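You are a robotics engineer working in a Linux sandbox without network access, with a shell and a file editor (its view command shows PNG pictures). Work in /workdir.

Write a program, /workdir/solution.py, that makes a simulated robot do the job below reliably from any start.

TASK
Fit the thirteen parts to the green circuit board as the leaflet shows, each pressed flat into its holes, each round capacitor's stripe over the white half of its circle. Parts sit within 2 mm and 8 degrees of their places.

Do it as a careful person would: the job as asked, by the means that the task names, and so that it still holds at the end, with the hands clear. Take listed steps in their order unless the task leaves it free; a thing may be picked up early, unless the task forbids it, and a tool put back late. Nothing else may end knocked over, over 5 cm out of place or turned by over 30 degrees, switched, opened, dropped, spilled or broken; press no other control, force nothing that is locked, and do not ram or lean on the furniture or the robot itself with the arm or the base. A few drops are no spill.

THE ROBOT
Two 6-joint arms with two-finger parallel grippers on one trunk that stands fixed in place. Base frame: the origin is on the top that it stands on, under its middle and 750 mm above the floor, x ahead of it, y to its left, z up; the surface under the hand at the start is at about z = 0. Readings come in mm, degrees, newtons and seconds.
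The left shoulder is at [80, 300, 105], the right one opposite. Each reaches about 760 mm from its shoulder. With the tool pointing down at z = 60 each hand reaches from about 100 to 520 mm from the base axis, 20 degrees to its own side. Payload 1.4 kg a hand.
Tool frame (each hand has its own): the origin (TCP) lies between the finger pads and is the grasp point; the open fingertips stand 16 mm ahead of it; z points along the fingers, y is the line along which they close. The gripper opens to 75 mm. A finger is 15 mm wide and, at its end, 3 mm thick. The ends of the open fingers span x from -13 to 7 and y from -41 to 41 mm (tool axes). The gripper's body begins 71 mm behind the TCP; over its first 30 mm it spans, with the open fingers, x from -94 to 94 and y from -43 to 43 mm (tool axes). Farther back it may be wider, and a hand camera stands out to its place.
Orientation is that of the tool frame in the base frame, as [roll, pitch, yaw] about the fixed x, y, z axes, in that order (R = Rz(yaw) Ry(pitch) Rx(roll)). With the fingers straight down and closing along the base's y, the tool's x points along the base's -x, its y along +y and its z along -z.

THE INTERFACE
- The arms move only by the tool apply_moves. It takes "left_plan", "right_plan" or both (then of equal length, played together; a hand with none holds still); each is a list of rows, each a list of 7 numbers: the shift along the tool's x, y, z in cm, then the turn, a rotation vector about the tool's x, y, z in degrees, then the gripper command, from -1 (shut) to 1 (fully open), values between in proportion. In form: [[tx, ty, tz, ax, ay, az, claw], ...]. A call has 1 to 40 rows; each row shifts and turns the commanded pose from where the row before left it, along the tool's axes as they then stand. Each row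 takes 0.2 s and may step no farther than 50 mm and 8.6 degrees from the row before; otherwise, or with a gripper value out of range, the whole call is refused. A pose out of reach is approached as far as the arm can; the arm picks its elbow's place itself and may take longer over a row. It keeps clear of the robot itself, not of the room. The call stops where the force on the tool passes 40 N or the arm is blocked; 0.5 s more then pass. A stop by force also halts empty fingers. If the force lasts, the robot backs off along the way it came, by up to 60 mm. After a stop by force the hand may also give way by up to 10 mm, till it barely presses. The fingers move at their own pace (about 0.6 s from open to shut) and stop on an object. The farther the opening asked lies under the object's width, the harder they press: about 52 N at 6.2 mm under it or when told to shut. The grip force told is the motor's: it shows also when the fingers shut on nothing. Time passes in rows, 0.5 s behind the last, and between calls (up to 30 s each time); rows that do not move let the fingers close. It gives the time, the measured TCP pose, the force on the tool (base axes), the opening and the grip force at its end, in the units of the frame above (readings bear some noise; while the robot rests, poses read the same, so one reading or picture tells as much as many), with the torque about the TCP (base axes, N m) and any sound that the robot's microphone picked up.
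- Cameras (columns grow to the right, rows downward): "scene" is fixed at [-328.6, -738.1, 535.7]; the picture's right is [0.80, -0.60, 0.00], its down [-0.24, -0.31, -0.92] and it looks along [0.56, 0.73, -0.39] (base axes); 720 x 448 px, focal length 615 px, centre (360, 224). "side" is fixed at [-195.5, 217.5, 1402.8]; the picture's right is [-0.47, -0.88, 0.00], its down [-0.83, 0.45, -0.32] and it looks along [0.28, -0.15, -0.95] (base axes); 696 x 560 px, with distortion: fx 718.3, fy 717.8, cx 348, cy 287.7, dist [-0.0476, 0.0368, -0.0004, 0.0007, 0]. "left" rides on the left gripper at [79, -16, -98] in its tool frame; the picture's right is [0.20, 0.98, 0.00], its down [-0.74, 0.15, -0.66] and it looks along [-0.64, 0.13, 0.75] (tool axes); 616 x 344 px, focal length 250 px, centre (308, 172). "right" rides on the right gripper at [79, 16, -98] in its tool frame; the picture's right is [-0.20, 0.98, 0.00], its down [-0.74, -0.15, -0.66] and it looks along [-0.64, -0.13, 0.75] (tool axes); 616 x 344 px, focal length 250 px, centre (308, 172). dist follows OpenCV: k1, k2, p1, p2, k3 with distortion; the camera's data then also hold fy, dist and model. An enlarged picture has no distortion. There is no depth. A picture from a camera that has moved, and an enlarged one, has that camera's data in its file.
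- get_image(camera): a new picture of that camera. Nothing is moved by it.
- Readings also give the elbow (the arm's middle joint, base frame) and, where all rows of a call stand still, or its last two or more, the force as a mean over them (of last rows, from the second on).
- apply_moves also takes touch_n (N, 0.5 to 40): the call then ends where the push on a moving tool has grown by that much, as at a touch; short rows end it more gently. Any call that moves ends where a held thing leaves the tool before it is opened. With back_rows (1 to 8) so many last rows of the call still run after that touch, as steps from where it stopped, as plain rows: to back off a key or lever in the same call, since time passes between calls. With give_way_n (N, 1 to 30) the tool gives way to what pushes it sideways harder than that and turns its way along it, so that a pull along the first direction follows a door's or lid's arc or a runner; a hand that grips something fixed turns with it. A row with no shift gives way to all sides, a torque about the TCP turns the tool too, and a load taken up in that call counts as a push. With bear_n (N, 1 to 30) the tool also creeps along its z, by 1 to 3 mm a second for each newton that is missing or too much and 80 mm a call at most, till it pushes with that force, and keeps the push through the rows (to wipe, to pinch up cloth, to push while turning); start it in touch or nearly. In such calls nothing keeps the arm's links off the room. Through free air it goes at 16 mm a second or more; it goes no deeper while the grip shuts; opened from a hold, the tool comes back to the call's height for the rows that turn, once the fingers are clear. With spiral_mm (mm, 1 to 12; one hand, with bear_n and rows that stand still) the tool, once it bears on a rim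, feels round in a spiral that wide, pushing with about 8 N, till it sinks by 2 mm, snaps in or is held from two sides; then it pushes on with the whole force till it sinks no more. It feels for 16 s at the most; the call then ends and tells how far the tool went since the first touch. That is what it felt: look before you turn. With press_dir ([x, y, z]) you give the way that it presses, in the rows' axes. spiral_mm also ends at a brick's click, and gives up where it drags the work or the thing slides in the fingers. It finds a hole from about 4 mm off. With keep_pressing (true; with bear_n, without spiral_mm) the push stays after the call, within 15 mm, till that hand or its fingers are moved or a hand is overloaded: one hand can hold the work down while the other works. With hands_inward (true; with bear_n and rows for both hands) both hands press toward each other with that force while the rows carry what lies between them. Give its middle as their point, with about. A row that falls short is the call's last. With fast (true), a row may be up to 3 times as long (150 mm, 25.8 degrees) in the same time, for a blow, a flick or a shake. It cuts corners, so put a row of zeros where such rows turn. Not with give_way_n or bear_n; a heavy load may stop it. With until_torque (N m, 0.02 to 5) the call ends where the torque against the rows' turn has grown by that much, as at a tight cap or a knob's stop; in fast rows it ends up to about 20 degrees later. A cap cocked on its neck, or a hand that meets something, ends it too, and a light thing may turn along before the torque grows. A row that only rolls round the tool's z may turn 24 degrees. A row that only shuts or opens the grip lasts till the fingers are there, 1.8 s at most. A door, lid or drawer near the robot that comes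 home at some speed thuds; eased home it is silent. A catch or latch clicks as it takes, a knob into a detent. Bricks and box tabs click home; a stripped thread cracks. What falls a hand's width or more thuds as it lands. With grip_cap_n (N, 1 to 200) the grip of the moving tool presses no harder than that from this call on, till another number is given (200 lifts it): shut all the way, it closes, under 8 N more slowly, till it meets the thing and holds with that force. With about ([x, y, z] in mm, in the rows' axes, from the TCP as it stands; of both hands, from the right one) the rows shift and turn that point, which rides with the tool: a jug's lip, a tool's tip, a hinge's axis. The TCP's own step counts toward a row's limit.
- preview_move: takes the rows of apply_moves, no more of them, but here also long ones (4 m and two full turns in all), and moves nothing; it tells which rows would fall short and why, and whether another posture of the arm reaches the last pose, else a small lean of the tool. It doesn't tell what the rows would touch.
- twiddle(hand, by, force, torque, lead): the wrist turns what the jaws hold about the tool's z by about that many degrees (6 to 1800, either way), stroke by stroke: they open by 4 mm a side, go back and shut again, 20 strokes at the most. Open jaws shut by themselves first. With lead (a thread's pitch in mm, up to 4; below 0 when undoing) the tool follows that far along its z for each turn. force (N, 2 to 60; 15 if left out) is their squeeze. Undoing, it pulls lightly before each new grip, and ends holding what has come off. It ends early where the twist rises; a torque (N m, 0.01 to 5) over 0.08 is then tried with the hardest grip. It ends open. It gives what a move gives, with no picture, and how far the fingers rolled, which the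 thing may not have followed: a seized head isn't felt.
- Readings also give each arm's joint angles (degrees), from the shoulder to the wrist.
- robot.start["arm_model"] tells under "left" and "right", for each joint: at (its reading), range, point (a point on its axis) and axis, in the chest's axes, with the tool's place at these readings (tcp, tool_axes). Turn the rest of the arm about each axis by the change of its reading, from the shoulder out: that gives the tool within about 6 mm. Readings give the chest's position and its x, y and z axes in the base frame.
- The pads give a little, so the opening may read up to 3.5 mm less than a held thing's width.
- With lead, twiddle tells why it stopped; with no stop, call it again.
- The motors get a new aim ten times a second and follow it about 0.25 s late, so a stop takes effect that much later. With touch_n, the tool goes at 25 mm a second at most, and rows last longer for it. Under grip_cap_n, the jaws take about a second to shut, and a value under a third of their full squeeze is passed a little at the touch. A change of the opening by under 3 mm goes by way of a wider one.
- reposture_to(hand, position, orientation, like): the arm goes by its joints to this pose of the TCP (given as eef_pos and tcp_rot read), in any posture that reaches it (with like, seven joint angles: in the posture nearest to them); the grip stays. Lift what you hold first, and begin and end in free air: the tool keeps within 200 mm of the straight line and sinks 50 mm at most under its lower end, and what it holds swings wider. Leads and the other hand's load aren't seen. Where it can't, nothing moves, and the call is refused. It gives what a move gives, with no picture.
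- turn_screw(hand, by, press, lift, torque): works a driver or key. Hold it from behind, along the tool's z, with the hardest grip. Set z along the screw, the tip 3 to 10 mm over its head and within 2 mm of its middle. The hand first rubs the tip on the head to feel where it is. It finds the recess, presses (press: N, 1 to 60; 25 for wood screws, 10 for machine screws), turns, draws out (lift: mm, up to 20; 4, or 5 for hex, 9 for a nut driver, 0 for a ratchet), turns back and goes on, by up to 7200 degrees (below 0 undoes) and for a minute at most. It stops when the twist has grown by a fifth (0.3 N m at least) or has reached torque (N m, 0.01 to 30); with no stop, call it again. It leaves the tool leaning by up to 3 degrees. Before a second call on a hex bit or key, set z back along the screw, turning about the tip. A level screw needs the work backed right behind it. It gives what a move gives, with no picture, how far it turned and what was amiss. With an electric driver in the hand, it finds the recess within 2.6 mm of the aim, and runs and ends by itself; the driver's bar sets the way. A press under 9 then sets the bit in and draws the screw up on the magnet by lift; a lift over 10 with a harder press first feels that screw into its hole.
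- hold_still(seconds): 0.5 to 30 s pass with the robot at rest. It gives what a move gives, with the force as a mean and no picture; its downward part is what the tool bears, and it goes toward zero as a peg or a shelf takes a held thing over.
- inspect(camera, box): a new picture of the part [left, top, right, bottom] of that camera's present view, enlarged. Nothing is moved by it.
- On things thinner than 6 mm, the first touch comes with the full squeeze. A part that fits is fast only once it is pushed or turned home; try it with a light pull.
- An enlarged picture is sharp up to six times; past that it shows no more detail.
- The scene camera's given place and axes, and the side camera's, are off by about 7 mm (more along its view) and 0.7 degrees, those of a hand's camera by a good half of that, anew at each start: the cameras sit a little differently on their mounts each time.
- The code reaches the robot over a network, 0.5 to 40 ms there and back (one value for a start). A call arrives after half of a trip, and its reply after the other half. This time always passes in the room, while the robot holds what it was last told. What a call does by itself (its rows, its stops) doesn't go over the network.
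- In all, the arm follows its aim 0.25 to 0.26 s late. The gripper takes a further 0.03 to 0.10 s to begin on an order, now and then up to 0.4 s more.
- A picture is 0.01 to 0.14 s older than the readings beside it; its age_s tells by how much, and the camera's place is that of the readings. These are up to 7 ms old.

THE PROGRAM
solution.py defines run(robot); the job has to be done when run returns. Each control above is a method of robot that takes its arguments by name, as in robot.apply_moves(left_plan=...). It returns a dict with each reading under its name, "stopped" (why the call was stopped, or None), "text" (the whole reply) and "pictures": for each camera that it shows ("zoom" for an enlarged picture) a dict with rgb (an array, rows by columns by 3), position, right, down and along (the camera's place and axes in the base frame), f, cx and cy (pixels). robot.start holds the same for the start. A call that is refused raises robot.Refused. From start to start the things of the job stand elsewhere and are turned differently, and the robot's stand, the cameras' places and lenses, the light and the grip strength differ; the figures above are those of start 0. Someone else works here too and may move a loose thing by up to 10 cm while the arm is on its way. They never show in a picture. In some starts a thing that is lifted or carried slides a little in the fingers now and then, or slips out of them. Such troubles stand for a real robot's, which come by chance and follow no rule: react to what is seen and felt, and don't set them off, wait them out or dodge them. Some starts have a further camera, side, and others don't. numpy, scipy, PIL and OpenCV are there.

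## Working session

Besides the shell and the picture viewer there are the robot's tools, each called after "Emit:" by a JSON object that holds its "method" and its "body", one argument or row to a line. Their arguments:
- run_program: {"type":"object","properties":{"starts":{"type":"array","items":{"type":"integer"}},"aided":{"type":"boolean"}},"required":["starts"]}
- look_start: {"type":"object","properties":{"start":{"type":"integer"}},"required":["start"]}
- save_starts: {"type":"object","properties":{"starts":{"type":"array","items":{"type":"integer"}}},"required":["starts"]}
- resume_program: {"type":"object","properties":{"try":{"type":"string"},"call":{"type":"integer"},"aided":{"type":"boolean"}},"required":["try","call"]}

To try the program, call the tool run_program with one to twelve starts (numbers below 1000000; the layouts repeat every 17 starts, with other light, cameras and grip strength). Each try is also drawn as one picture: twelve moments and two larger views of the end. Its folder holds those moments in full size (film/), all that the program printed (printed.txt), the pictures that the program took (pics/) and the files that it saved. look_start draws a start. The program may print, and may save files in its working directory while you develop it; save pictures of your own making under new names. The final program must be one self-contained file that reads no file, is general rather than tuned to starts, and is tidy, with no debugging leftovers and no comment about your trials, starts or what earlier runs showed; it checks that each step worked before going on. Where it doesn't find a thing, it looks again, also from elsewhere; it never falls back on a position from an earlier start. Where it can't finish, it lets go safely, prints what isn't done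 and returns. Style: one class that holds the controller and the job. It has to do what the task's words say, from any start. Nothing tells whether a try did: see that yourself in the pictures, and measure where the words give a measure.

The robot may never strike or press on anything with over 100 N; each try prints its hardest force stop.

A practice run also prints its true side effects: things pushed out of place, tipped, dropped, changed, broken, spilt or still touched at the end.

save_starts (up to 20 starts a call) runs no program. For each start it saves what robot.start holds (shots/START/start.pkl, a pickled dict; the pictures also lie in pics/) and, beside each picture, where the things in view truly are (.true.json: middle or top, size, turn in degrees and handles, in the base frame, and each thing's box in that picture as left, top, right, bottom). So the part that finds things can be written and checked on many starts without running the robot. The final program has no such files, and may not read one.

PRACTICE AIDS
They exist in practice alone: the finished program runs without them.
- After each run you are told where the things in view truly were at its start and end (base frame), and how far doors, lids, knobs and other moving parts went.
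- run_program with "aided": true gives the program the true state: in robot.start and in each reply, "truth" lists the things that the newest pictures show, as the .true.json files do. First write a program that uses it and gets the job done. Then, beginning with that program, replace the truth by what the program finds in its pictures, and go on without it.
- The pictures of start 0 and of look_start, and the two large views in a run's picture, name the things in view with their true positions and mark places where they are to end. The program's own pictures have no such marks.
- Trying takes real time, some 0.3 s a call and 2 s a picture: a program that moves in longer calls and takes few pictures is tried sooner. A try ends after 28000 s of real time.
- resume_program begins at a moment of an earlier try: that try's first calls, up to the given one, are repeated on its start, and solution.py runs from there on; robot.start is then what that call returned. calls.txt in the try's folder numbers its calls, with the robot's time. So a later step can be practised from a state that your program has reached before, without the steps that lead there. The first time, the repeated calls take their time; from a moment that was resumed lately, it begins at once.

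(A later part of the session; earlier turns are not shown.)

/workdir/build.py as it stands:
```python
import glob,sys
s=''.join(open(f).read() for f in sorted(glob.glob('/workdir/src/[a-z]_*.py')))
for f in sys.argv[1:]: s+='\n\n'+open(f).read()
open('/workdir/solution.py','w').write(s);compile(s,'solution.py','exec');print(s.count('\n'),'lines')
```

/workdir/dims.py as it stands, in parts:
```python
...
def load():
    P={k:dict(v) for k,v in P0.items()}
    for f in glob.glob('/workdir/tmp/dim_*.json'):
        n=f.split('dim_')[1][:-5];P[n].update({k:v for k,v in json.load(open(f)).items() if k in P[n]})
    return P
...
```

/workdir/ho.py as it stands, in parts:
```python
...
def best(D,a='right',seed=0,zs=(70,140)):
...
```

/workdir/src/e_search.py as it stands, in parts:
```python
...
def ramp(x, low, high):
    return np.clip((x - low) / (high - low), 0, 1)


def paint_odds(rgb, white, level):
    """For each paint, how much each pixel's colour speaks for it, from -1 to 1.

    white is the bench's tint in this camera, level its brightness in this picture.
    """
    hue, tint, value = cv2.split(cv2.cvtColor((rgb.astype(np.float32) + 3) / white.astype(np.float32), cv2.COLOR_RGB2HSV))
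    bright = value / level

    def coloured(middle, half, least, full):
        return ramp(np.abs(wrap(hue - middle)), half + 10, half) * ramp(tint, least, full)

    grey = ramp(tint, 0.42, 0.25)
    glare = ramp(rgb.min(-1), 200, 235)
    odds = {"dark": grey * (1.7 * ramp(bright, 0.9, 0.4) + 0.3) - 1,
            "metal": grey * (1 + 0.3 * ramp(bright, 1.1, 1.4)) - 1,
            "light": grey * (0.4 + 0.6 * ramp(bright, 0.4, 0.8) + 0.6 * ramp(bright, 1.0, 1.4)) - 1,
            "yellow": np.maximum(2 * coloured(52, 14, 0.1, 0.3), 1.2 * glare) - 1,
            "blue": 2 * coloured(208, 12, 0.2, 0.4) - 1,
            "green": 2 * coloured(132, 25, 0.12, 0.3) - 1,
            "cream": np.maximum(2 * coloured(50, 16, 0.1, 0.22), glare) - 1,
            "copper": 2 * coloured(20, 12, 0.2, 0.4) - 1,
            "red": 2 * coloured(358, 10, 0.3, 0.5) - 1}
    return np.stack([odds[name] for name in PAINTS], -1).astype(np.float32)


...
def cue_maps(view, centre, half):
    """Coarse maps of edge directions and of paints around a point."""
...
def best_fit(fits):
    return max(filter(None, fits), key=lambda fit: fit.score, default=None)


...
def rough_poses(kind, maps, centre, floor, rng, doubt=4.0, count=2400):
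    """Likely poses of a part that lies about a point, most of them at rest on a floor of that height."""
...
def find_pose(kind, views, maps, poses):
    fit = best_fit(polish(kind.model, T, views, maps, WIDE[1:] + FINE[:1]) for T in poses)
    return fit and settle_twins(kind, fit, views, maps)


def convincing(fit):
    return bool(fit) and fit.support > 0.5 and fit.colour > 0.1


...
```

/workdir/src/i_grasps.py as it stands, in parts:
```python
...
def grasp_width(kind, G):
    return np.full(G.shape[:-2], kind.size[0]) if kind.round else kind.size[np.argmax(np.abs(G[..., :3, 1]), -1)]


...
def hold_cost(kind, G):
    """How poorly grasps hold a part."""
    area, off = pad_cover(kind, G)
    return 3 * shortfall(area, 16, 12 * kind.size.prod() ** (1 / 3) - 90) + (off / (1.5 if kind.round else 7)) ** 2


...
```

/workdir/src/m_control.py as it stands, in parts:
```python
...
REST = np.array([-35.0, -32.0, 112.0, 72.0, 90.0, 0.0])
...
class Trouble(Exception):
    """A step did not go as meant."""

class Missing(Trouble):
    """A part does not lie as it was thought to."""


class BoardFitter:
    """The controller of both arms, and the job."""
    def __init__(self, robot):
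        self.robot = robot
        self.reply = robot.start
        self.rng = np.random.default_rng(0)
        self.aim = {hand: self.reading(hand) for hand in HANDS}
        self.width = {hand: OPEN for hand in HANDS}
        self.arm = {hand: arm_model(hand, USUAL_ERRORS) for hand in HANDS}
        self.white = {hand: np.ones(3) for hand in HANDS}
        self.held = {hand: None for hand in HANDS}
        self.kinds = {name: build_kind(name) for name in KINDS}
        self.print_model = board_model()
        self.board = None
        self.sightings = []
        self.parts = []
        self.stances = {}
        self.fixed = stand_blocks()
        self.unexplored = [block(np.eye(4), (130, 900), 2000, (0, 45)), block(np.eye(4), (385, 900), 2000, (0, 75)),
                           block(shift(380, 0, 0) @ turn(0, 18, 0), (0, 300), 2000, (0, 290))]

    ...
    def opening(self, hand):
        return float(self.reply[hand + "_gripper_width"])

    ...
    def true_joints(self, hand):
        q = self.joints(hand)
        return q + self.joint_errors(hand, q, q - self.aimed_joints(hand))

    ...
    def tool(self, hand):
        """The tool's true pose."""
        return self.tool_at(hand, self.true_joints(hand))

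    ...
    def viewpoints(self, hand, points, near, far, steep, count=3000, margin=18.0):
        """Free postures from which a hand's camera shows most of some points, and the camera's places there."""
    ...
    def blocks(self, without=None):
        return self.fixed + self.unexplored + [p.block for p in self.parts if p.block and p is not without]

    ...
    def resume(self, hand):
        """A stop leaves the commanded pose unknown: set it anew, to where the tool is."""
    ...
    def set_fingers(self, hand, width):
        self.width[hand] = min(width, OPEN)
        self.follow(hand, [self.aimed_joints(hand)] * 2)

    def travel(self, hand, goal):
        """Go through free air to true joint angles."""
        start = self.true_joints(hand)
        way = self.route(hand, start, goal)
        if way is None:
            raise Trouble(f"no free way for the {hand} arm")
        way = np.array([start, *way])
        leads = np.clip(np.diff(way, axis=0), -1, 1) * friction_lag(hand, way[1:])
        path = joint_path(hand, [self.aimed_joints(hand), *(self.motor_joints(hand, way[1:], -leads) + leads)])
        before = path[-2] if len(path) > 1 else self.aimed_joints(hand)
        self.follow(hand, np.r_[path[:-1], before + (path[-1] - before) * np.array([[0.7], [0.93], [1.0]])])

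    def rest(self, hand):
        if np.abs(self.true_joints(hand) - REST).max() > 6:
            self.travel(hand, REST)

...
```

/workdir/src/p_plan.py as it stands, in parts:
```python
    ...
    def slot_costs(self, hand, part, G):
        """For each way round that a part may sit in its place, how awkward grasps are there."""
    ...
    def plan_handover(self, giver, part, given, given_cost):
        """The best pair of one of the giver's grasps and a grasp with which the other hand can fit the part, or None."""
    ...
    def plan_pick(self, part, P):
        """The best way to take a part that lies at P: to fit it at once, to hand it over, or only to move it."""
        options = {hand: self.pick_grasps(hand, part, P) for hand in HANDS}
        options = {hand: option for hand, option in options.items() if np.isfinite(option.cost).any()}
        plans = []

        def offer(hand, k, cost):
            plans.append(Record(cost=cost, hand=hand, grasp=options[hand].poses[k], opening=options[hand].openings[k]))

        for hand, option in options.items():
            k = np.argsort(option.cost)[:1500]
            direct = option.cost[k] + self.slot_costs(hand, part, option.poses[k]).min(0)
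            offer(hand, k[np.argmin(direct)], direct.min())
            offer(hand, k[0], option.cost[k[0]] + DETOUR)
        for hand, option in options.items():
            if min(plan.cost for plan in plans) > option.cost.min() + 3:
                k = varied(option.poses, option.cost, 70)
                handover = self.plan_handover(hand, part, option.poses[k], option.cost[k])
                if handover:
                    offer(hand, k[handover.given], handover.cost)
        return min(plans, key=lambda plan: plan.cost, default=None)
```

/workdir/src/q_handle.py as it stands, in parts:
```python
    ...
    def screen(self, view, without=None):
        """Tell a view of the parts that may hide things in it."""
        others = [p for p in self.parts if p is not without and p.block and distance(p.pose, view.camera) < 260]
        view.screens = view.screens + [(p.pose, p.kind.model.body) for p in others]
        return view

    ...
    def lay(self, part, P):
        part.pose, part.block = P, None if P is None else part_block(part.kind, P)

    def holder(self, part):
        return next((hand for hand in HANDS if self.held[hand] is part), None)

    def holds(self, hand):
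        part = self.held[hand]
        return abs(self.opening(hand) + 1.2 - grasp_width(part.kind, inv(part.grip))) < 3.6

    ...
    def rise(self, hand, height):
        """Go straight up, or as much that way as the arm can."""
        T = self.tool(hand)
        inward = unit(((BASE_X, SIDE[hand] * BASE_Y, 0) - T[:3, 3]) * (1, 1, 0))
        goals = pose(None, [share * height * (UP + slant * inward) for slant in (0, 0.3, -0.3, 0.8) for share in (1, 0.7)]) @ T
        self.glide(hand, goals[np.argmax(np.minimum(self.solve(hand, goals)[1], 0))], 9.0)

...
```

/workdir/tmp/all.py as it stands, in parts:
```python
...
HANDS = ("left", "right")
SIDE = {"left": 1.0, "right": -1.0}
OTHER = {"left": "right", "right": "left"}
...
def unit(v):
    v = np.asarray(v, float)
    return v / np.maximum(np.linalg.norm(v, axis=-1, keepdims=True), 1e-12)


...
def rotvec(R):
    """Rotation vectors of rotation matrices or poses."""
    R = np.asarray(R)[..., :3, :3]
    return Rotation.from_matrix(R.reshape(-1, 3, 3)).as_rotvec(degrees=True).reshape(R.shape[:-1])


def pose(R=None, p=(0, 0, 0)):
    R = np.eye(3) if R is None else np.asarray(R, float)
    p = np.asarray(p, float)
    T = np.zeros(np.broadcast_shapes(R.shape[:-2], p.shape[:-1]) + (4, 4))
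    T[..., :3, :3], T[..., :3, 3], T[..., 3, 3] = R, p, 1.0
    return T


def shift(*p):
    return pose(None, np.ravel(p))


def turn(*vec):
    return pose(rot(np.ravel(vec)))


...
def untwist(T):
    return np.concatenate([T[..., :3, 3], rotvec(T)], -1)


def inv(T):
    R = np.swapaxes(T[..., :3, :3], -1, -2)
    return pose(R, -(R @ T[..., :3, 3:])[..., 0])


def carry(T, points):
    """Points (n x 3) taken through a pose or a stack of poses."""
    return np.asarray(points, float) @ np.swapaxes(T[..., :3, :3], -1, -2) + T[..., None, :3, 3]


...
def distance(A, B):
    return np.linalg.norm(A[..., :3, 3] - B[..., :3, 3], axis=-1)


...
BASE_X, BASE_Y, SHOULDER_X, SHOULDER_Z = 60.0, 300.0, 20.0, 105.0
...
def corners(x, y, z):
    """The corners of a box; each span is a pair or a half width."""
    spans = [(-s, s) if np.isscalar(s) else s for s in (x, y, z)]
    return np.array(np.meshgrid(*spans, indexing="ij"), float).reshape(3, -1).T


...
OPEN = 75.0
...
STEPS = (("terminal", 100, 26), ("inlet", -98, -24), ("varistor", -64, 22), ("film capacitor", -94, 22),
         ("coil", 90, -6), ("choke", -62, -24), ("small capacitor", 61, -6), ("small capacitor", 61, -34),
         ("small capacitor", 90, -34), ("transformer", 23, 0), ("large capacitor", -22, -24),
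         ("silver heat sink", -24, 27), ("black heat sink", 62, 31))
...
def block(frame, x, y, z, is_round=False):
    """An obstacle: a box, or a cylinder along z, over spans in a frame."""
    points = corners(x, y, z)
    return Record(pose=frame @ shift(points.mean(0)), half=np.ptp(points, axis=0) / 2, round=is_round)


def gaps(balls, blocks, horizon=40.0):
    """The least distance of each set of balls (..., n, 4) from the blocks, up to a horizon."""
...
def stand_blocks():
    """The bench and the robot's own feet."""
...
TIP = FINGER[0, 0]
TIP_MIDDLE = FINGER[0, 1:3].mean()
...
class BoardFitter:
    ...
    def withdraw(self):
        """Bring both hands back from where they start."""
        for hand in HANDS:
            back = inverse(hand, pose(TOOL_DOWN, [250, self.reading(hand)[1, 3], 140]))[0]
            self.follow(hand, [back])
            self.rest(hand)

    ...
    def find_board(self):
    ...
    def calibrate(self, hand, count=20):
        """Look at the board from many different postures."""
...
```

```bash
cd /workdir && cat > src/o_survey.py <<'EOF'

    # ------------------------------------------------------------ finding the parts

    def two_views(self, spot, span, hands=HANDS):
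        """Close views of a spot from two sides, by the hand that gets there best."""
        for near, far in ((140, 230), (200, 340), (280, 480)):
            for hand in sorted(hands, key=lambda hand: (abs(spot[1] - SIDE[hand] * BASE_Y) - 120 * self.is_out(hand))):
                if self.held[hand]:
                    continue
                self.rest(OTHER[hand])
                self.width[hand] = OPEN
                q, eyes = self.viewpoints(hand, corners(16, 16, 10) + spot, near, far, (42, 85), 5000)
                outlooks, views = unit(eyes - spot), []
                cost = -4 * self.unblocked(spot, eyes) - 1.5 * outlooks[:, 2]
                for _ in range(4 if len(q) > 10 else 0):
                    k = np.argmin(cost + np.abs(q - self.true_joints(hand)).max(1) / 80)
                    apart = np.degrees(np.arccos(np.clip(outlooks @ outlooks[k], -1, 1)))
                    try:
                        self.travel(hand, q[k])
                    except NoWay:
                        cost += 3 * ramp(apart, 25, 10)
                        continue
                    views.append(self.look(hand, spot, span))
                    views[-1].doubt = 0.8
                    if len(views) == 2:
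                        return views
                    cost += 5 * ramp(apart, 45, 0)
        return []

    def is_out(self, hand):
        return np.abs(self.true_joints(hand) - REST).max() > 6

    def unblocked(self, spot, eyes):
        """The share of the sight lines to a spot's surroundings that no obstacle crosses, for each eye."""
        ends = corners(9, 9, 0.0)[::2] + spot
        lines = ends[:, None] + unit(eyes[:, None] - ends)[:, :, None] * np.array([8, 16, 25, 36, 50, 75, 110.0])[:, None]
        blocks = [b for b in self.blocks() if gaps(np.r_[spot, 0.0][None], [b]) > 1]
        return (gaps(np.concatenate([lines, 0 * lines[..., :1]], -1), blocks, 5.0) > 0).mean(1)

    def floor_at(self, spot):
        """The height of what lies under a spot."""
        tops = [b.pose[2, 3] + b.half[2] for b in self.floors if (np.abs(carry(inv(b.pose), [spot])[0, :2]) < b.half[:2]).all()]
        return max(tops, default=0.0)

    def examine(self, spot, kinds, doubt=6.0):
        """Look closely at a spot; the best fit of one of some kinds of part there, or None."""
        floor = self.floor_at(spot)
        centre = np.r_[spot[:2], floor + 10]
        half = max(kind.model.radius for kind in kinds) + 2.5 * doubt
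        views = self.two_views(centre, 2 * half)
        if not views:
            return None
        maps = [cue_maps(self.screen(view), centre, half) for view in views]
        trials = [(*rough_poses(kind, maps, centre, floor, self.rng, doubt, 4000), kind) for kind in kinds]
        fits = []
        for poses, _, kind in sorted(trials, key=lambda trial: -trial[1][0])[:3]:
            fit = find_pose(kind, views, maps, poses)
            if convincing(fit):
                fit.kind = kind
                fits.append(fit)
        return best_fit(fits)

    def lacking(self):
        """The kinds of which not all parts are found."""
        found = [part.kind.name for part in self.parts]
        return [kind for name, kind in self.kinds.items() if found.count(name) < [step[0] for step in STEPS].count(name)]

    def take_in(self, fit):
        part = Record(kind=fit.kind, slot=None, grip=None, fitted=False, sure=True, handovers=0)
        self.lay(part, fit.pose)
        self.parts.append(part)
        return part
EOF
cat > src/r_job.py <<'EOF'

    # ------------------------------------------------------------ the job

    def advance(self, part):
        """Take a part one step on toward its place."""
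        hand = self.holder(part)
        if hand is None:
            return self.pick(part) if part.sure else self.find_again(part)
        grasp = inv(part.grip)[None]
        direct = self.slot_costs(hand, part, grasp).min() + hold_cost(part.kind, grasp)[0].clip(0, 5)
        handover = self.plan_handover(hand, part, grasp, np.zeros(1)) if direct > 4 and part.handovers < 2 else None
        if handover and handover.cost + 2 * part.handovers < direct:
            self.hand_over(hand, part, handover)
        elif np.isfinite(direct):
            self.insert(hand, part)
        else:
            self.put_down(hand, part)

    def find_again(self, part):
        self.parts.remove(part)
        fit = self.examine(carry(part.pose, [part.kind.centre])[0], [part.kind], 8.0)
        if fit:
            self.take_in(fit)

    def recover(self):
        """After a step went wrong: see what the hands still hold, and get them clear."""
        for hand in HANDS:
            part = self.held[hand]
            if part and not self.holds(hand):
                self.held[hand] = None
                if not self.holder(part):
                    self.lay(part, self.tool(hand) @ part.grip)
                    part.sure = False
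                self.set_fingers(hand, self.width[hand] + 10)
        for hand in HANDS:
            if self.is_out(hand) and self.tool(hand)[2, 3] < 75:
                self.rise(hand, 40)

    def fit_step(self, name, slot):
        """Fit one part of a kind to a place; False if that fails again and again."""
        for _ in range(30):
            loose = [part for part in self.parts if part.kind.name == name and not part.fitted]
            part = min(loose, key=lambda part: (not self.holder(part), distance(part.pose, self.board)), default=None)
            try:
                if part is None:
                    self.survey()
                    continue
                part.slot = slot
                self.advance(part)
                if part.fitted:
                    return True
            except Trouble as trouble:
                self.report(trouble)
                if part and isinstance(trouble, Missing):
                    part.sure = False
                self.recover()
        return False

    def report(self, trouble):
        print(f"{self.reply['time_s']:.0f} s: {trouble}")

    def prepare(self):
        for hand in HANDS:
            self.resume(hand)
        self.withdraw()
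        self.find_board()
        for hand in HANDS:
            self.calibrate(hand)
            self.white[hand] = grey_tint(self.look(hand).rgb)

    def work(self):
        self.prepare()
        self.survey()
        for name, u, v in STEPS:
            self.fit_step(name, shift(u, v, 0))
        for hand in HANDS:
            self.rest(hand)


def run(robot):
    BoardFitter(robot).work()
EOF
python3 - <<'EOF'
p='/workdir/src/m_control.py';s=open(p).read()
s=s.replace('''class Missing(Trouble):''','''class NoWay(Trouble):
    """An arm found no free way, and has not moved."""


class Missing(Trouble):''')
s=s.replace('raise Trouble(f"no free way','raise NoWay(f"no free way')
s=s.replace('''        if np.abs(self.true_joints(hand) - REST).max() > 6:
            self.travel(hand, REST)''','''        if self.is_out(hand):
            self.travel(hand, REST)''')
s=s.replace('''    def rest(self, hand):''','''    def is_out(self, hand):
        return np.abs(self.true_joints(hand) - REST).max() > 6

    def rest(self, hand):''')
s=s.replace("        self.fixed = stand_blocks()\n","        self.floors = []\n        self.fixed = stand_blocks()\n")
s=s.replace("return self.fixed + self.unexplored + [p.block","return self.fixed + self.floors + self.unexplored + [p.block")
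open(p,'w').write(s)
p='/workdir/src/o_survey.py';s=open(p).read()
s=s.replace('''    def is_out(self, hand):
        return np.abs(self.true_joints(hand) - REST).max() > 6

''','')
open(p,'w').write(s)
p='/workdir/src/e_search.py';s=open(p).read()
s=s.replace('''def paint_odds(''','''def grey_tint(rgb):
    """The tint that a camera gives to grey things."""
    pixels = rgb[::4, ::4].reshape(-1, 3) + 3.0
    tints = pixels / pixels.mean(1, keepdims=True)
    return np.median(tints[np.ptp(tints, axis=1) < 0.35], axis=0)


def paint_odds(''')
open(p,'w').write(s)
p='/workdir/src/p_plan.py';s=open(p).read()
s=s.replace("        return min(plans, key=lambda plan: plan.cost, default=None)","        return min(plans, key=lambda plan: plan.cost, default=None)")
open(p,'w').write(s)
EOF
cat > x_dev.py <<'EOF'
import pickle, traceback, os, json, copy
np.set_printoptions(precision=2,suppress=True,linewidth=220)
TN={'black mains inlet':'inlet','yellow film capacitor':'film capacitor','blue varistor':'varistor','mains choke':'choke','large black capacitor':'large capacitor','yellow transformer':'transformer','green terminal block':'terminal','copper rod coil':'coil','small green capacitor':'small capacitor','silver heat sink':'silver heat sink','black heat sink':'black heat sink'}
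OPT=json.load(open('/workdir/opt.json')) if os.path.exists('/workdir/opt.json') else {}
LOG=open('log.txt','w');os.makedirs('v',exist_ok=True)
def say(*a): print(*a,file=LOG,flush=True)
class Counter:
    def __init__(s,robot,n=0): s._r=robot;s.n=n;s.start=robot.start;s.Refused=robot.Refused
    def __getattr__(s,name):
        f=getattr(s._r,name)
        def g(**k):
            s.n+=1;r=f(**k)
            if r.get('stopped'):say('  !! call',s.n,name,'stopped:',r['stopped'],'|',r['text'][:260].replace('\n',' ; '))
            for key in r:
                if 'sound' in key or 'heard' in key:
                    if r[key]:say('  !! call',s.n,key,r[key])
            return r
        return g
def slim(v):
    d={k:x for k,x in vars(v).items() if k not in('tones','rgb','screens')};d['jpg']=cv2.imencode('.jpg',v.rgb[:,:,::-1],[1,96])[1];d['screens']=list(v.screens);return d
_seating=seating
def seating(kind,seat,P,eye):
    r=_seating(kind,seat,P,eye);t=-(r.off[:2]@r.ray[:2])/(r.ray[:2]@r.ray[:2]);c=r.off+t*r.ray
    say('     seat: off',r.off,'turn',r.turn,'ray',r.ray,'axis at h %.1f stray %.1f t %.1f'%(c[2],np.hypot(*c[:2]),t),'HOME' if r.home else 'entered' if r.entered else 'out');return r
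_follow_part=follow_part
def follow_part(kind,view,P,cov,search):
    f=_follow_part(kind,view,P,cov,search);d=slim(view);d.update(kind=kind.name,guess=P,cov=cov,search=search,fit=f and f.pose);pickle.dump(d,open('v/%04d.pkl'%view.n,'wb'))
    if f:
        m=[kind.model.middle];ch=np.r_[(carry(f.pose,m)-carry(P,m))[0]@view.tool[:3,:3],rotvec(f.pose@inv(P))@view.tool[:3,:3]]
        say('     #%d fit'%view.n,ch,'sup %.2f col %.2f len %.0f swell %.1f'%(f.support,f.colour,f.length,f.swell))
    else:say('     #%d no fit'%view.n)
    return f
class Dev(BoardFitter):
    def look(s,*a,**k):
        v=super().look(*a,**k);v.n=s.robot.n;return v
    def report(s,t): say('  TROUBLE',type(t).__name__,t,'@',[f.name for f in traceback.extract_tb(t.__traceback__)][2:])
    def stamp(s,*a): say('[%d %.0fs cpu %.0f]'%(s.robot.n,s.reply['time_s'],time.process_time()),*a)
    def save(s):
        d={k:v for k,v in vars(s).items() if k not in('robot','kinds','print_model','stances','parts','held','reply')}
        d['parts']=[{**vars(p),'kind':p.kind.name} for p in s.parts];d['held']={h:next((i for i,p in enumerate(s.parts) if p is s.held[h]),None) for h in HANDS}
        d['reply']={k:v for k,v in s.reply.items() if k!='pictures'};d['n']=s.robot.n;d['start_pictures']=s.robot.start['pictures'] if 'left' in s.robot.start.get('pictures',{}) else None
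        pickle.dump(d,open('v/ck%04d.pkl'%s.robot.n,'wb'))
    def fit_step(s,name,slot):
        s.stamp('=========',name);r=super().fit_step(name,slot);s.stamp('done' if r else 'FAILED',name);return r
    def advance(s,part): s.save();return super().advance(part)
    def plan_pick(s,part,P):
        r=super().plan_pick(part,P)
        if r:say('   plan',r.hand,'cost %.1f'%r.cost,'at',carry(P,[part.kind.centre])[0].round(),'up',P[2,:3],'tip',carry(r.grasp,[[TIP_MIDDLE,0,TIP]])[0].round(1),'lean %.0f open %.0f'%(np.degrees(np.arccos(-(P@r.grasp)[2,2])),r.opening))
        return r
    def pick(s,part): s.stamp('pick');return super().pick(part)
    def hand_over(s,h,part,plan): s.stamp('hand_over',h,'cost %.1f'%plan.cost,'taken tip',carry(plan.taken,[[TIP_MIDDLE,0,TIP]])[0].round(1),'z',plan.taken[:3,2]);return super().hand_over(h,part,plan)
    def insert(s,h,part): s.stamp('insert',h,'tip',carry(inv(part.grip),[[TIP_MIDDLE,0,TIP]])[0].round(1),'z',part.grip[2,:3]);return super().insert(h,part)
    def put_down(s,h,part): s.stamp('put_down',h);return super().put_down(h,part)
    def dock(s,h,hover,T,*a):
        n=s.robot.n;super().dock(h,hover,T,*a);say('     dock',(s.robot.n-n+1)//2,untwist(inv(T)@s.tool(h)))
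    def grasp(s,h,part,P):
        try:super().grasp(h,part,P)
        finally:say('     grasp opening %.1f of %.1f force %.0f'%(s.opening(h),grasp_width(part.kind,inv(part.grip)),s.reply[h+'_gripper_force']))
    def line_up(s,h,part,seat,bias):
        n=s.robot.n;r=super().line_up(h,part,seat,bias);say('    line_up',(s.robot.n-n)//2,'bias',bias);return r
    def press(s,h,part,seat,force):
        super().press(h,part,seat,force);say('    press',force,'kin',untwist(inv(seat)@s.tool(h)@part.grip),'F',s.reply[h+'_wrist_force'])
    def regard_board(s,view,board):
        r=super().regard_board(view,board);d=untwist(inv(board)@r)
        if np.abs(d).max()>.6:say('     board moved',d)
        return r
    def two_views(s,*a,**k):
        s.last=super().two_views(*a,**k);return s.last
    def examine(s,spot,kinds,*a):
        f=super().examine(spot,kinds,*a);vs=s.last;del s.last
        if vs:pickle.dump(dict(views=[slim(v) for v in vs],spot=spot,floor=s.floor_at(spot),kinds=[k.name for k in kinds],fit=f and (f.kind.name,f.pose,f.slides)),open('v/ex%04d.pkl'%s.robot.n,'wb'))
        s.stamp('examine',np.round(spot),*((f.kind.name,carry(f.pose,[f.kind.model.middle])[0].round(),'up',f.pose[2,:3],'sup %.2f col %.2f score %.0f lead %.1f'%(f.support,f.colour,f.score,f.lead)) if f else ('nothing',len(vs))));return f
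    if OPT.get('truth'):
        def survey(s):
            if s.parts:raise SystemExit('lost')
            s.unexplored=[block(shift(388,0,0)@turn(0,18,0),(0,300),(s.board[1,3]-200,s.board[1,3]+260),(0,290)),block(np.eye(4),(400,600),(s.board[1,3]+280,2000),(0,70))]
            s.floors=[block(s.board,123,64,(-22,0)),block(s.board,(-330,-155),(-90,102),(-22,-8)),block(s.board,(155,330),(-90,102),(-22,-8))]
            ts=[t for t in s.robot.start['truth'] if t['name'] in TN]
            for t in sorted(ts,key=lambda t:t['centre'][1]):
                f=s.examine(np.array(t['centre'],float),[s.kinds[TN[t['name']]]])
                if f:s.take_in(f)
def run(robot):
    if OPT.get('resume'):
        d=pickle.load(open(OPT['resume'],'rb'));R=Counter(robot,d.pop('n'));R.start={**d['reply'],'pictures':d.pop('start_pictures')};c=Dev(R);vars(c).update(d)
        c.parts=[Record(**{**p,'kind':c.kinds[p['kind']]}) for p in d['parts']];c.held={h:None if i is None else c.parts[i] for h,i in d['held'].items()}
        say('resumed',d['reply']['time_s'],robot.start.get('time_s'))
        for name,u,v in STEPS:
            if not any(p.fitted and distance(p.slot,shift(u,v,0))<1 for p in c.parts):c.fit_step(name,shift(u,v,0))
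        return
    c=Dev(Counter(robot))
    try:c.work()
    except BaseException:say(traceback.format_exc())
    c.stamp('end')
EOF
echo '{"truth":1}' > opt.json; python3 build.py x_dev.py
```

```text
2121 lines
```

Emit:
{"method": "run_program", "body": {
  "starts": [0],
  "aided": true
}}

```text
start 0: the program ran to its end; ended at 2388 s after 1159 calls; force stops 0; side effects: none; picture: runs/016_start0/film.png
truly, at the start (base frame, mm): black mains inlet middle [102.0, 91.0, 8.0], turned -80.0 degrees; yellow film capacitor middle [99.0, 155.0, 5.0], turned -158.0 degrees; blue varistor middle [369.0, -25.0, 4.0], turned -114.0 degrees; mains choke middle [331.0, 337.0, 14.0], turned -103.0 degrees; large black capacitor middle [173.0, 55.0, 18.0], turned -27.0 degrees; silver heat sink middle [112.0, 9.0, 7.0], turned 173.0 degrees; yellow transformer middle [338.0, 73.0, 21.0], turned 179.0 degrees; black heat sink middle [177.0, -85.0, 7.0], turned 135.0 degrees; green terminal block middle [201.0, -139.0, 8.0], turned 62.0 degrees; copper rod coil middle [345.0, -215.0, 7.0], turned -133.0 degrees; small green capacitor middle [374.0, -186.0, 6.0], turned -131.0 degrees; small green capacitor middle [412.0, -289.0, 6.0], turned 53.0 degrees; small green capacitor middle [421.0, -360.0, 6.0], turned 65.0 degrees; small spares box middle [445.0, 299.0, 51.0], turned -91.0 degrees; small spares box middle [448.0, 235.0, 51.0], turned -90.0 degrees; small spares box middle [451.0, 363.0, 51.0], turned -92.0 degrees
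truly, at the end (base frame, mm): black mains inlet middle [251.0, 28.0, 27.0], turned -90.0 degrees; yellow film capacitor middle [99.0, 155.0, 5.0], turned -158.0 degrees; blue varistor middle [119.0, -129.0, 4.0], turned 13.0 degrees; mains choke middle [331.0, 337.0, 14.0], turned -103.0 degrees; large black capacitor middle [173.0, 55.0, 18.0], turned -27.0 degrees; silver heat sink middle [112.0, 9.0, 7.0], turned 173.0 degrees; yellow transformer middle [338.0, 73.0, 21.0], turned 179.0 degrees; black heat sink middle [177.0, -85.0, 7.0], turned 135.0 degrees; green terminal block middle [301.0, -170.0, 27.0], turned -90.0 degrees; copper rod coil middle [345.0, -215.0, 7.0], turned -133.0 degrees; small green capacitor middle [374.0, -186.0, 6.0], turned -131.0 degrees; small green capacitor middle [412.0, -289.0, 6.0], turned 53.0 degrees; small green capacitor middle [421.0, -360.0, 6.0], turned 65.0 degrees; yellow-label wall adapter middle [346.0, -554.0, 13.0], turned -94.0 degrees; small spares box middle [448.0, 427.0, 51.0], turned -88.0 degrees; small spares box middle [451.0, 363.0, 51.0], turned -92.0 degrees
```

```bash
cd /workdir && wc -l runs/016_start0/log.txt && head -150 runs/016_start0/log.txt | cut -c1-220
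```

```text
375 runs/016_start0/log.txt
[97 146s cpu 6] examine [ 421. -360.    6.] small capacitor [ 425. -360.    6.] up [-0.01 -1.   -0.  ] sup 0.78 col 0.58 score 194 lead 60.4
[101 152s cpu 7] examine [ 412. -289.    6.] small capacitor [ 415. -289.    5.] up [-0.01 -1.   -0.  ] sup 0.77 col 0.63 score 199 lead 63.6
[105 156s cpu 7] examine [ 345. -215.    7.] coil [ 348. -215.    7.] up [ 0.03 -1.   -0.02] sup 0.73 col 0.82 score 152 lead 1.5
[109 160s cpu 8] examine [ 374. -186.    6.] small capacitor [ 377. -186.    6.] up [-0.03 -1.   -0.  ] sup 0.71 col 0.62 score 159 lead 36.3
[113 166s cpu 8] examine [ 201. -139.    8.] terminal [ 203. -138.    8.] up [-0.45 -0.13  0.89] sup 0.65 col 0.62 score 133 lead 27.9
[117 171s cpu 9] examine [177. -85.   7.] black heat sink [179. -85.   6.] up [-0.01  1.    0.01] sup 0.56 col 0.90 score 413 lead 24.9
[121 177s cpu 9] examine [369. -25.   4.] varistor [372. -25.   3.] up [-1.   -0.   -0.01] sup 0.77 col 0.93 score 202 lead 33.1
[125 184s cpu 10] examine [112.   9.   7.] silver heat sink [114.   9.   6.] up [0.01 1.   0.01] sup 0.58 col 0.14 score 227 lead 15.9
[129 190s cpu 11] examine [173.  55.  18.] large capacitor [175.  55.  18.] up [-0.  0.  1.] sup 0.74 col 0.43 score 273 lead 29.6
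[134 201s cpu 12] examine [338.  73.  21.] transformer [340.  73.  22.] up [ 0.   -0.3   0.95] sup 0.53 col 0.65 score 340 lead 75.2
[138 206s cpu 12] examine [102.  91.   8.] inlet [104.  91.   7.] up [0.34 0.01 0.94] sup 0.68 col 0.54 score 229 lead 27.0
[142 211s cpu 13] examine [ 99. 155.   5.] film capacitor [101. 155.   6.] up [ 1.    0.   -0.01] sup 0.78 col 0.98 score 267 lead 34.8
[146 217s cpu 14] examine [331. 337.  14.] choke [334. 338.  13.] up [-0.  0.  1.] sup 0.65 col 0.86 score 282 lead 238.1
[146 217s cpu 14] ========= terminal
[146 217s cpu 14] pick
   plan right cost 5.8 at [ 204. -137.    9.] up [-0.45 -0.13  0.89] tip [0. 4. 5.] lean 28 open 19
     #149 fit [-0.47  0.83  0.75 -1.08  0.17  0.37] sup 0.55 col 0.32 len 130 swell -0.9
  TROUBLE Trouble the right fingers did not get to their place @ ['advance', 'pick', 'pick', 'dock', 'dock']
[160 246s cpu 14] pick
   plan right cost 5.3 at [ 203. -138.    9.] up [-0.46 -0.13  0.88] tip [0.  4.  6.5] lean 29 open 19
     #162 fit [-0.9  -0.12  0.39  0.03 -0.71  0.5 ] sup 0.55 col 0.30 len 137 swell -1.2
     dock 2 [ 0.9   1.01 -0.09 -0.2  -0.25  0.15]
     grasp opening 10.8 of 12.0 force 53
     #169 fit [ 0.52 -0.36  0.31 -1.41  0.17  1.56] sup 0.70 col 0.56 len 100 swell -0.1
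[169 257s cpu 14] insert right tip [-0.5  3.7  6.9] z [ 0.02  0.01 -1.  ]
     #171 fit [ 0.05 -0.62 -0.05  0.43 -0.41  1.5 ] sup 0.60 col 0.57 len 100 swell -0.5
     board moved [ 0.15  1.48 -0.56  0.03 -0.02 -0.04]
     #173 fit [-0.01 -0.62 -0.1   0.02 -0.63  0.88] sup 0.56 col 0.59 len 100 swell 0.1
     board moved [-0.36 -0.37  0.82  0.03 -0.05  0.01]
    line_up 5 bias [ 0.21 -0.33  0.03 -0.49 -0.22  0.05]
    press 5.0 kin [-0.95  3.99  1.36  0.47  0.09 -0.08] F [-0.3, -0.4, 2.3]
     #186 fit [ 0.   -0.35 -0.05 -0.98  0.46  1.07] sup 0.61 col 0.61 len 100 swell 0.1
     board moved [ 0.41  0.64 -0.4   0.11 -0.06 -0.03]
     seat: off [-1.84  3.36  1.69] turn [-0.11  1.11 -0.27] ray [ 0.11  0.48 -0.87] axis at h 6.7 stray 2.5 t -5.8 out
     #189 fit [ 0.1  -0.16  0.08 -0.11 -0.07  0.61] sup 0.60 col 0.56 len 101 swell -2.0
     board moved [ 0.56 -0.77 -0.81 -0.09 -0.15  0.02]
    line_up 3 bias [ 0.29 -0.05  0.06  0.01 -0.14  0.25]
  !! call 197 heard snap
    press 5.0 kin [-1.39  0.7   1.08 -0.03 -0.21 -0.09] F [-1.5, 0.1, 1.0]
     #198 fit [ 0.45 -0.13  0.22 -0.85  2.03  0.65] sup 0.58 col 0.61 len 104 swell 1.0
     board moved [-1.4   0.46  0.36  0.09  0.02  0.17]
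     seat: off [-0.06 -0.85  0.52] turn [-2.15  0.49 -0.33] ray [ 0.12  0.48 -0.87] axis at h -1.0 stray 0.2 t 1.7 HOME
    press 15.0 kin [-0.61  0.78  0.31 -1.22  0.76 -0.3 ] F [1.9, -0.6, 16.5]
     #200 fit [-0.21 -0.03 -0.12 -0.78 -0.36  0.75] sup 0.61 col 0.62 len 102 swell -0.3
     board moved [-0.66  1.46  0.54  0.19  0.03  0.  ]
     seat: off [-0.1  -0.51 -0.12] turn [-1.09  0.7  -0.41] ray [ 0.12  0.49 -0.86] axis at h -1.0 stray 0.0 t 1.0 HOME
[203 298s cpu 15] done terminal
[203 298s cpu 15] ========= inlet
[203 298s cpu 15] pick
   plan left cost 0.4 at [104.  92.   9.] up [0.34 0.01 0.94] tip [-0.  -2.   6.5] lean 20 open 30
     #206 fit [ 0.59 -0.17  0.18 -1.5   0.62 -0.01] sup 0.65 col 0.87 len 250 swell -0.1
     dock 1 [ 0.75  1.05  0.9  -0.34  0.1   0.07]
     grasp opening 15.0 of 16.0 force 52
     #211 fit [-1.34  0.15 -0.3   1.4  -0.73 -0.78] sup 0.62 col 0.88 len 146 swell -0.7
[211 311s cpu 16] insert left tip [ 0.1 -4.1  5.3] z [-0.02 -0.01 -1.  ]
     #213 fit [ 0.01 -0.1   0.05  1.2   1.08  0.46] sup 0.52 col 0.86 len 146 swell -1.3
     board moved [-0.91  0.05 -0.15  0.02 -0.09 -0.12]
     #215 fit [-0.04 -0.    0.01  1.31 -0.38  0.06] sup 0.51 col 0.83 len 146 swell -1.3
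     board moved [ 0.25  0.71 -0.29  0.05  0.13  0.17]
    line_up 2 bias [-0.29 -0.39  0.04 -0.15 -0.07 -0.27]
    press 5.0 kin [ 0.77 -0.75  0.31 -0.53  0.07  0.02] F [1.0, 0.6, 2.4]
     #222 fit [ 0.22 -0.29  0.17  0.7   1.36  0.17] sup 0.53 col 0.79 len 145 swell 0.8
     board moved [ 0.92 -1.12  0.14  0.14  0.03 -0.12]
     seat: off [ 0.05 -0.33 -0.05] turn [-2.06  0.64  0.07] ray [-0.11  0.53 -0.84] axis at h -0.6 stray 0.0 t 0.6 HOME
  !! call 223 heard snap
    press 15.0 kin [ 0.4  -0.78 -0.01 -1.56  0.24  0.05] F [3.9, -2.1, 17.4]
     #224 fit [-0.1  -0.16 -0.04  0.2  -0.56  0.22] sup 0.50 col 0.84 len 145 swell -0.0
     board moved [ 0.22 -0.94  0.75  0.03  0.05 -0.05]
     seat: off [-0.03  0.15 -0.84] turn [-1.02  0.66  0.01] ray [-0.11  0.53 -0.84] axis at h -0.6 stray 0.0 t -0.3 HOME
[227 328s cpu 16] done inlet
[227 328s cpu 16] ========= varistor
[227 328s cpu 16] pick
   plan left cost 17.1 at [371. -27.   3.] up [-1.   -0.   -0.01] tip [ 3.  0. 12.] lean 0 open 25
     #229 fit [-0.09 -0.59  0.07 -1.1   0.4  -0.48] sup 0.77 col 0.97 len 153 swell -0.1
     dock 2 [-1.11 -0.43  0.09  0.31 -0.37  0.01]
     grasp opening 17.0 of 18.0 force 53
     #236 fit [ 0.11  0.03  0.04 -0.04 -0.56 -1.35] sup 0.82 col 0.95 len 109 swell 0.0
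[236 342s cpu 17] put_down left
[246 365s cpu 18] examine [ 125. -132.    4.] varistor [ 122. -129.    3.] up [1.   0.01 0.01] sup 0.78 col 0.65 score 182 lead 32.3
[246 365s cpu 18] pick
   plan right cost 4.0 at [ 124. -129.    3.] up [1.   0.01 0.01] tip [-1.7  0.   8.3] lean 11 open 32
     #248 fit [ 0.24 -0.76  0.16  0.57  0.44  0.8 ] sup 0.74 col 0.98 len 141 swell -0.2
  TROUBLE Trouble the right fingers did not get to their place @ ['advance', 'pick', 'pick', 'dock', 'dock']
[259 397s cpu 22] pick
   plan right cost 3.9 at [ 124. -128.    3.] up [1.   0.   0.02] tip [-1.7  0.   8.3] lean 11 open 32
     #261 fit [-0.21  0.04 -0.15  0.87 -0.33  0.49] sup 0.75 col 0.98 len 121 swell 0.2
  TROUBLE Trouble the right fingers did not get to their place @ ['advance', 'pick', 'pick', 'dock', 'dock']
[272 425s cpu 26] pick
   plan right cost 4.0 at [ 124. -128.    4.] up [ 1.   -0.01  0.01] tip [-1.7  0.   8.3] lean 11 open 32
     #274 fit [ 0.46 -0.4   0.13  0.34  0.48  0.09] sup 0.79 col 0.98 len 103 swell 0.1
  TROUBLE Trouble the right fingers did not get to their place @ ['advance', 'pick', 'pick', 'dock', 'dock']
[285 453s cpu 29] pick
   plan right cost 4.1 at [ 124. -127.    4.] up [ 1.   -0.02  0.02] tip [-1.7  0.   8.3] lean 11 open 32
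     #287 fit [-0.23  0.54 -0.14  0.05 -0.31 -0.05] sup 0.81 col 0.98 len 118 swell 0.1
  TROUBLE Trouble the right fingers did not get to their place @ ['advance', 'pick', 'pick', 'dock', 'dock']
[298 480s cpu 33] pick
   plan right cost 4.1 at [ 124. -128.    4.] up [ 1.   -0.02  0.02] tip [-1.7  0.   8.3] lean 11 open 32
     #300 fit [ 0.08 -0.84  0.07  0.15  0.24  0.53] sup 0.72 col 0.98 len 123 swell 0.0
  TROUBLE Trouble the right fingers did not get to their place @ ['advance', 'pick', 'pick', 'dock', 'dock']
[311 508s cpu 36] pick
   plan right cost 4.2 at [ 124. -127.    4.] up [ 1.   -0.02  0.02] tip [-1.7  0.   8.3] lean 11 open 32
     #313 fit [-0.31  0.7  -0.14 -0.08 -0.41 -0.39] sup 0.76 col 0.98 len 117 swell -0.0
  TROUBLE Trouble the right fingers did not get to their place @ ['advance', 'pick', 'pick', 'dock', 'dock']
[324 536s cpu 40] pick
   plan right cost 4.1 at [ 124. -128.    4.] up [ 1.   -0.02  0.02] tip [-1.7  0.   8.3] lean 11 open 32
     #326 fit [-0.07 -0.02 -0.05 -0.11  0.07 -0.06] sup 0.80 col 0.98 len 116 swell 0.1
  TROUBLE Trouble the right fingers did not get to their place @ ['advance', 'pick', 'pick', 'dock', 'dock']
[337 565s cpu 43] pick
   plan right cost 4.0 at [ 124. -128.    4.] up [ 1.   -0.02  0.02] tip [-1.7  0.   8.3] lean 11 open 32
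     #339 fit [ 0.12  0.17 -0.07  0.2  -0.07 -0.05] sup 0.82 col 0.98 len 111 swell 0.1
  TROUBLE Trouble the right fingers did not get to their place @ ['advance', 'pick', 'pick', 'dock', 'dock']
[350 592s cpu 46] pick
   plan right cost 4.0 at [ 124. -128.    4.] up [ 1.   -0.02  0.02] tip [-1.7  0.   8.3] lean 11 open 32
     #352 fit [-0.11 -0.08 -0.04 -0.11 -0.03 -0.04] sup 0.79 col 0.98 len 112 swell 0.1
  TROUBLE Trouble the right fingers did not get to their place @ ['advance', 'pick', 'pick', 'dock', 'dock']
[363 620s cpu 50] pick
   plan right cost 4.0 at [ 124. -128.    4.] up [ 1.   -0.02  0.02] tip [-1.7  0.   8.3] lean 11 open 32
     #365 fit [0.31 0.08 0.01 0.04 0.03 0.07] sup 0.81 col 0.98 len 109 swell 0.1
  TROUBLE Trouble the right fingers did not get to their place @ ['advance', 'pick', 'pick', 'dock', 'dock']
[376 647s cpu 54] pick
   plan right cost 4.0 at [ 124. -128.    4.] up [ 1.   -0.02  0.02] tip [-1.7  0.   8.3] lean 11 open 32
     #378 fit [-0.08  0.08 -0.03 -0.09 -0.08  0.06] sup 0.81 col 0.98 len 115 swell 0.0
  TROUBLE Trouble the right fingers did not get to their place @ ['advance', 'pick', 'pick', 'dock', 'dock']
[389 675s cpu 57] pick
   plan right cost 3.9 at [ 124. -128.    4.] up [ 1.   -0.02  0.01] tip [-1.7  0.   8.3] lean 11 open 32
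     #391 fit [ 0.24 -0.52  0.11  0.06  0.3   0.11] sup 0.81 col 0.98 len 115 swell 0.1
  TROUBLE Trouble the right fingers did not get to their place @ ['advance', 'pick', 'pick', 'dock', 'dock']
[402 704s cpu 61] pick
   plan right cost 3.9 at [ 124. -128.    4.] up [ 1.   -0.02  0.02] tip [-1.7  0.   8.3] lean 11 open 32
     #404 fit [-0.33  0.46 -0.07  0.06 -0.22 -0.04] sup 0.81 col 0.99 len 110 swell -0.1
  TROUBLE Trouble the right fingers did not get to their place @ ['advance', 'pick', 'pick', 'dock', 'dock']
[415 730s cpu 64] pick
   plan right cost 4.0 at [ 124. -128.    4.] up [ 1.   -0.02  0.02] tip [-1.7  0.   8.3] lean 11 open 32
     #417 fit [ 0.16  0.    0.04 -0.21 -0.13 -0.11] sup 0.81 col 0.97 len 120 swell -0.0
  TROUBLE Trouble the right fingers did not get to their place @ ['advance', 'pick', 'pick', 'dock', 'dock']
[428 758s cpu 67] pick
   plan right cost 3.9 at [ 124. -128.    4.] up [ 1.   -0.02  0.01] tip [-1.7  0.   8.3] lean 11 open 32
     #430 fit [-0.22  0.07 -0.06  0.21  0.13  0.  ] sup 0.83 col 0.98 len 113 swell 0.0
  TROUBLE Trouble the right fingers did not get to their place @ ['advance', 'pick', 'pick', 'dock', 'dock']
[441 786s cpu 71] pick
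   plan right cost 4.0 at [ 124. -128.    4.] up [ 1.   -0.02  0.02] tip [-1.7  0.   8.3] lean 11 open 32
     #443 fit [-0.01 -0.08 -0.01  0.07 -0.04 -0.05] sup 0.78 col 0.97 len 117 swell 0.0
  TROUBLE Trouble the right fingers did not get to their place @ ['advance', 'pick', 'pick', 'dock', 'dock']
[454 814s cpu 74] pick
   plan right cost 4.0 at [ 124. -128.    4.] up [ 1.   -0.02  0.02] tip [-1.7  0.   8.3] lean 11 open 32
     #456 fit [ 0.03  0.16  0.02 -0.06  0.01 -0.01] sup 0.80 col 0.98 len 112 swell -0.1
  TROUBLE Trouble the right fingers did not get to their place @ ['advance', 'pick', 'pick', 'dock', 'dock']
[467 841s cpu 78] pick
   plan right cost 4.0 at [ 124. -128.    4.] up [ 1.   -0.02  0.02] tip [-1.7  0.   8.3] lean 11 open 32
     #469 fit [-0.09 -0.26  0.02  0.15 -0.06  0.13] sup 0.78 col 0.98 len 117 swell 0.0
```

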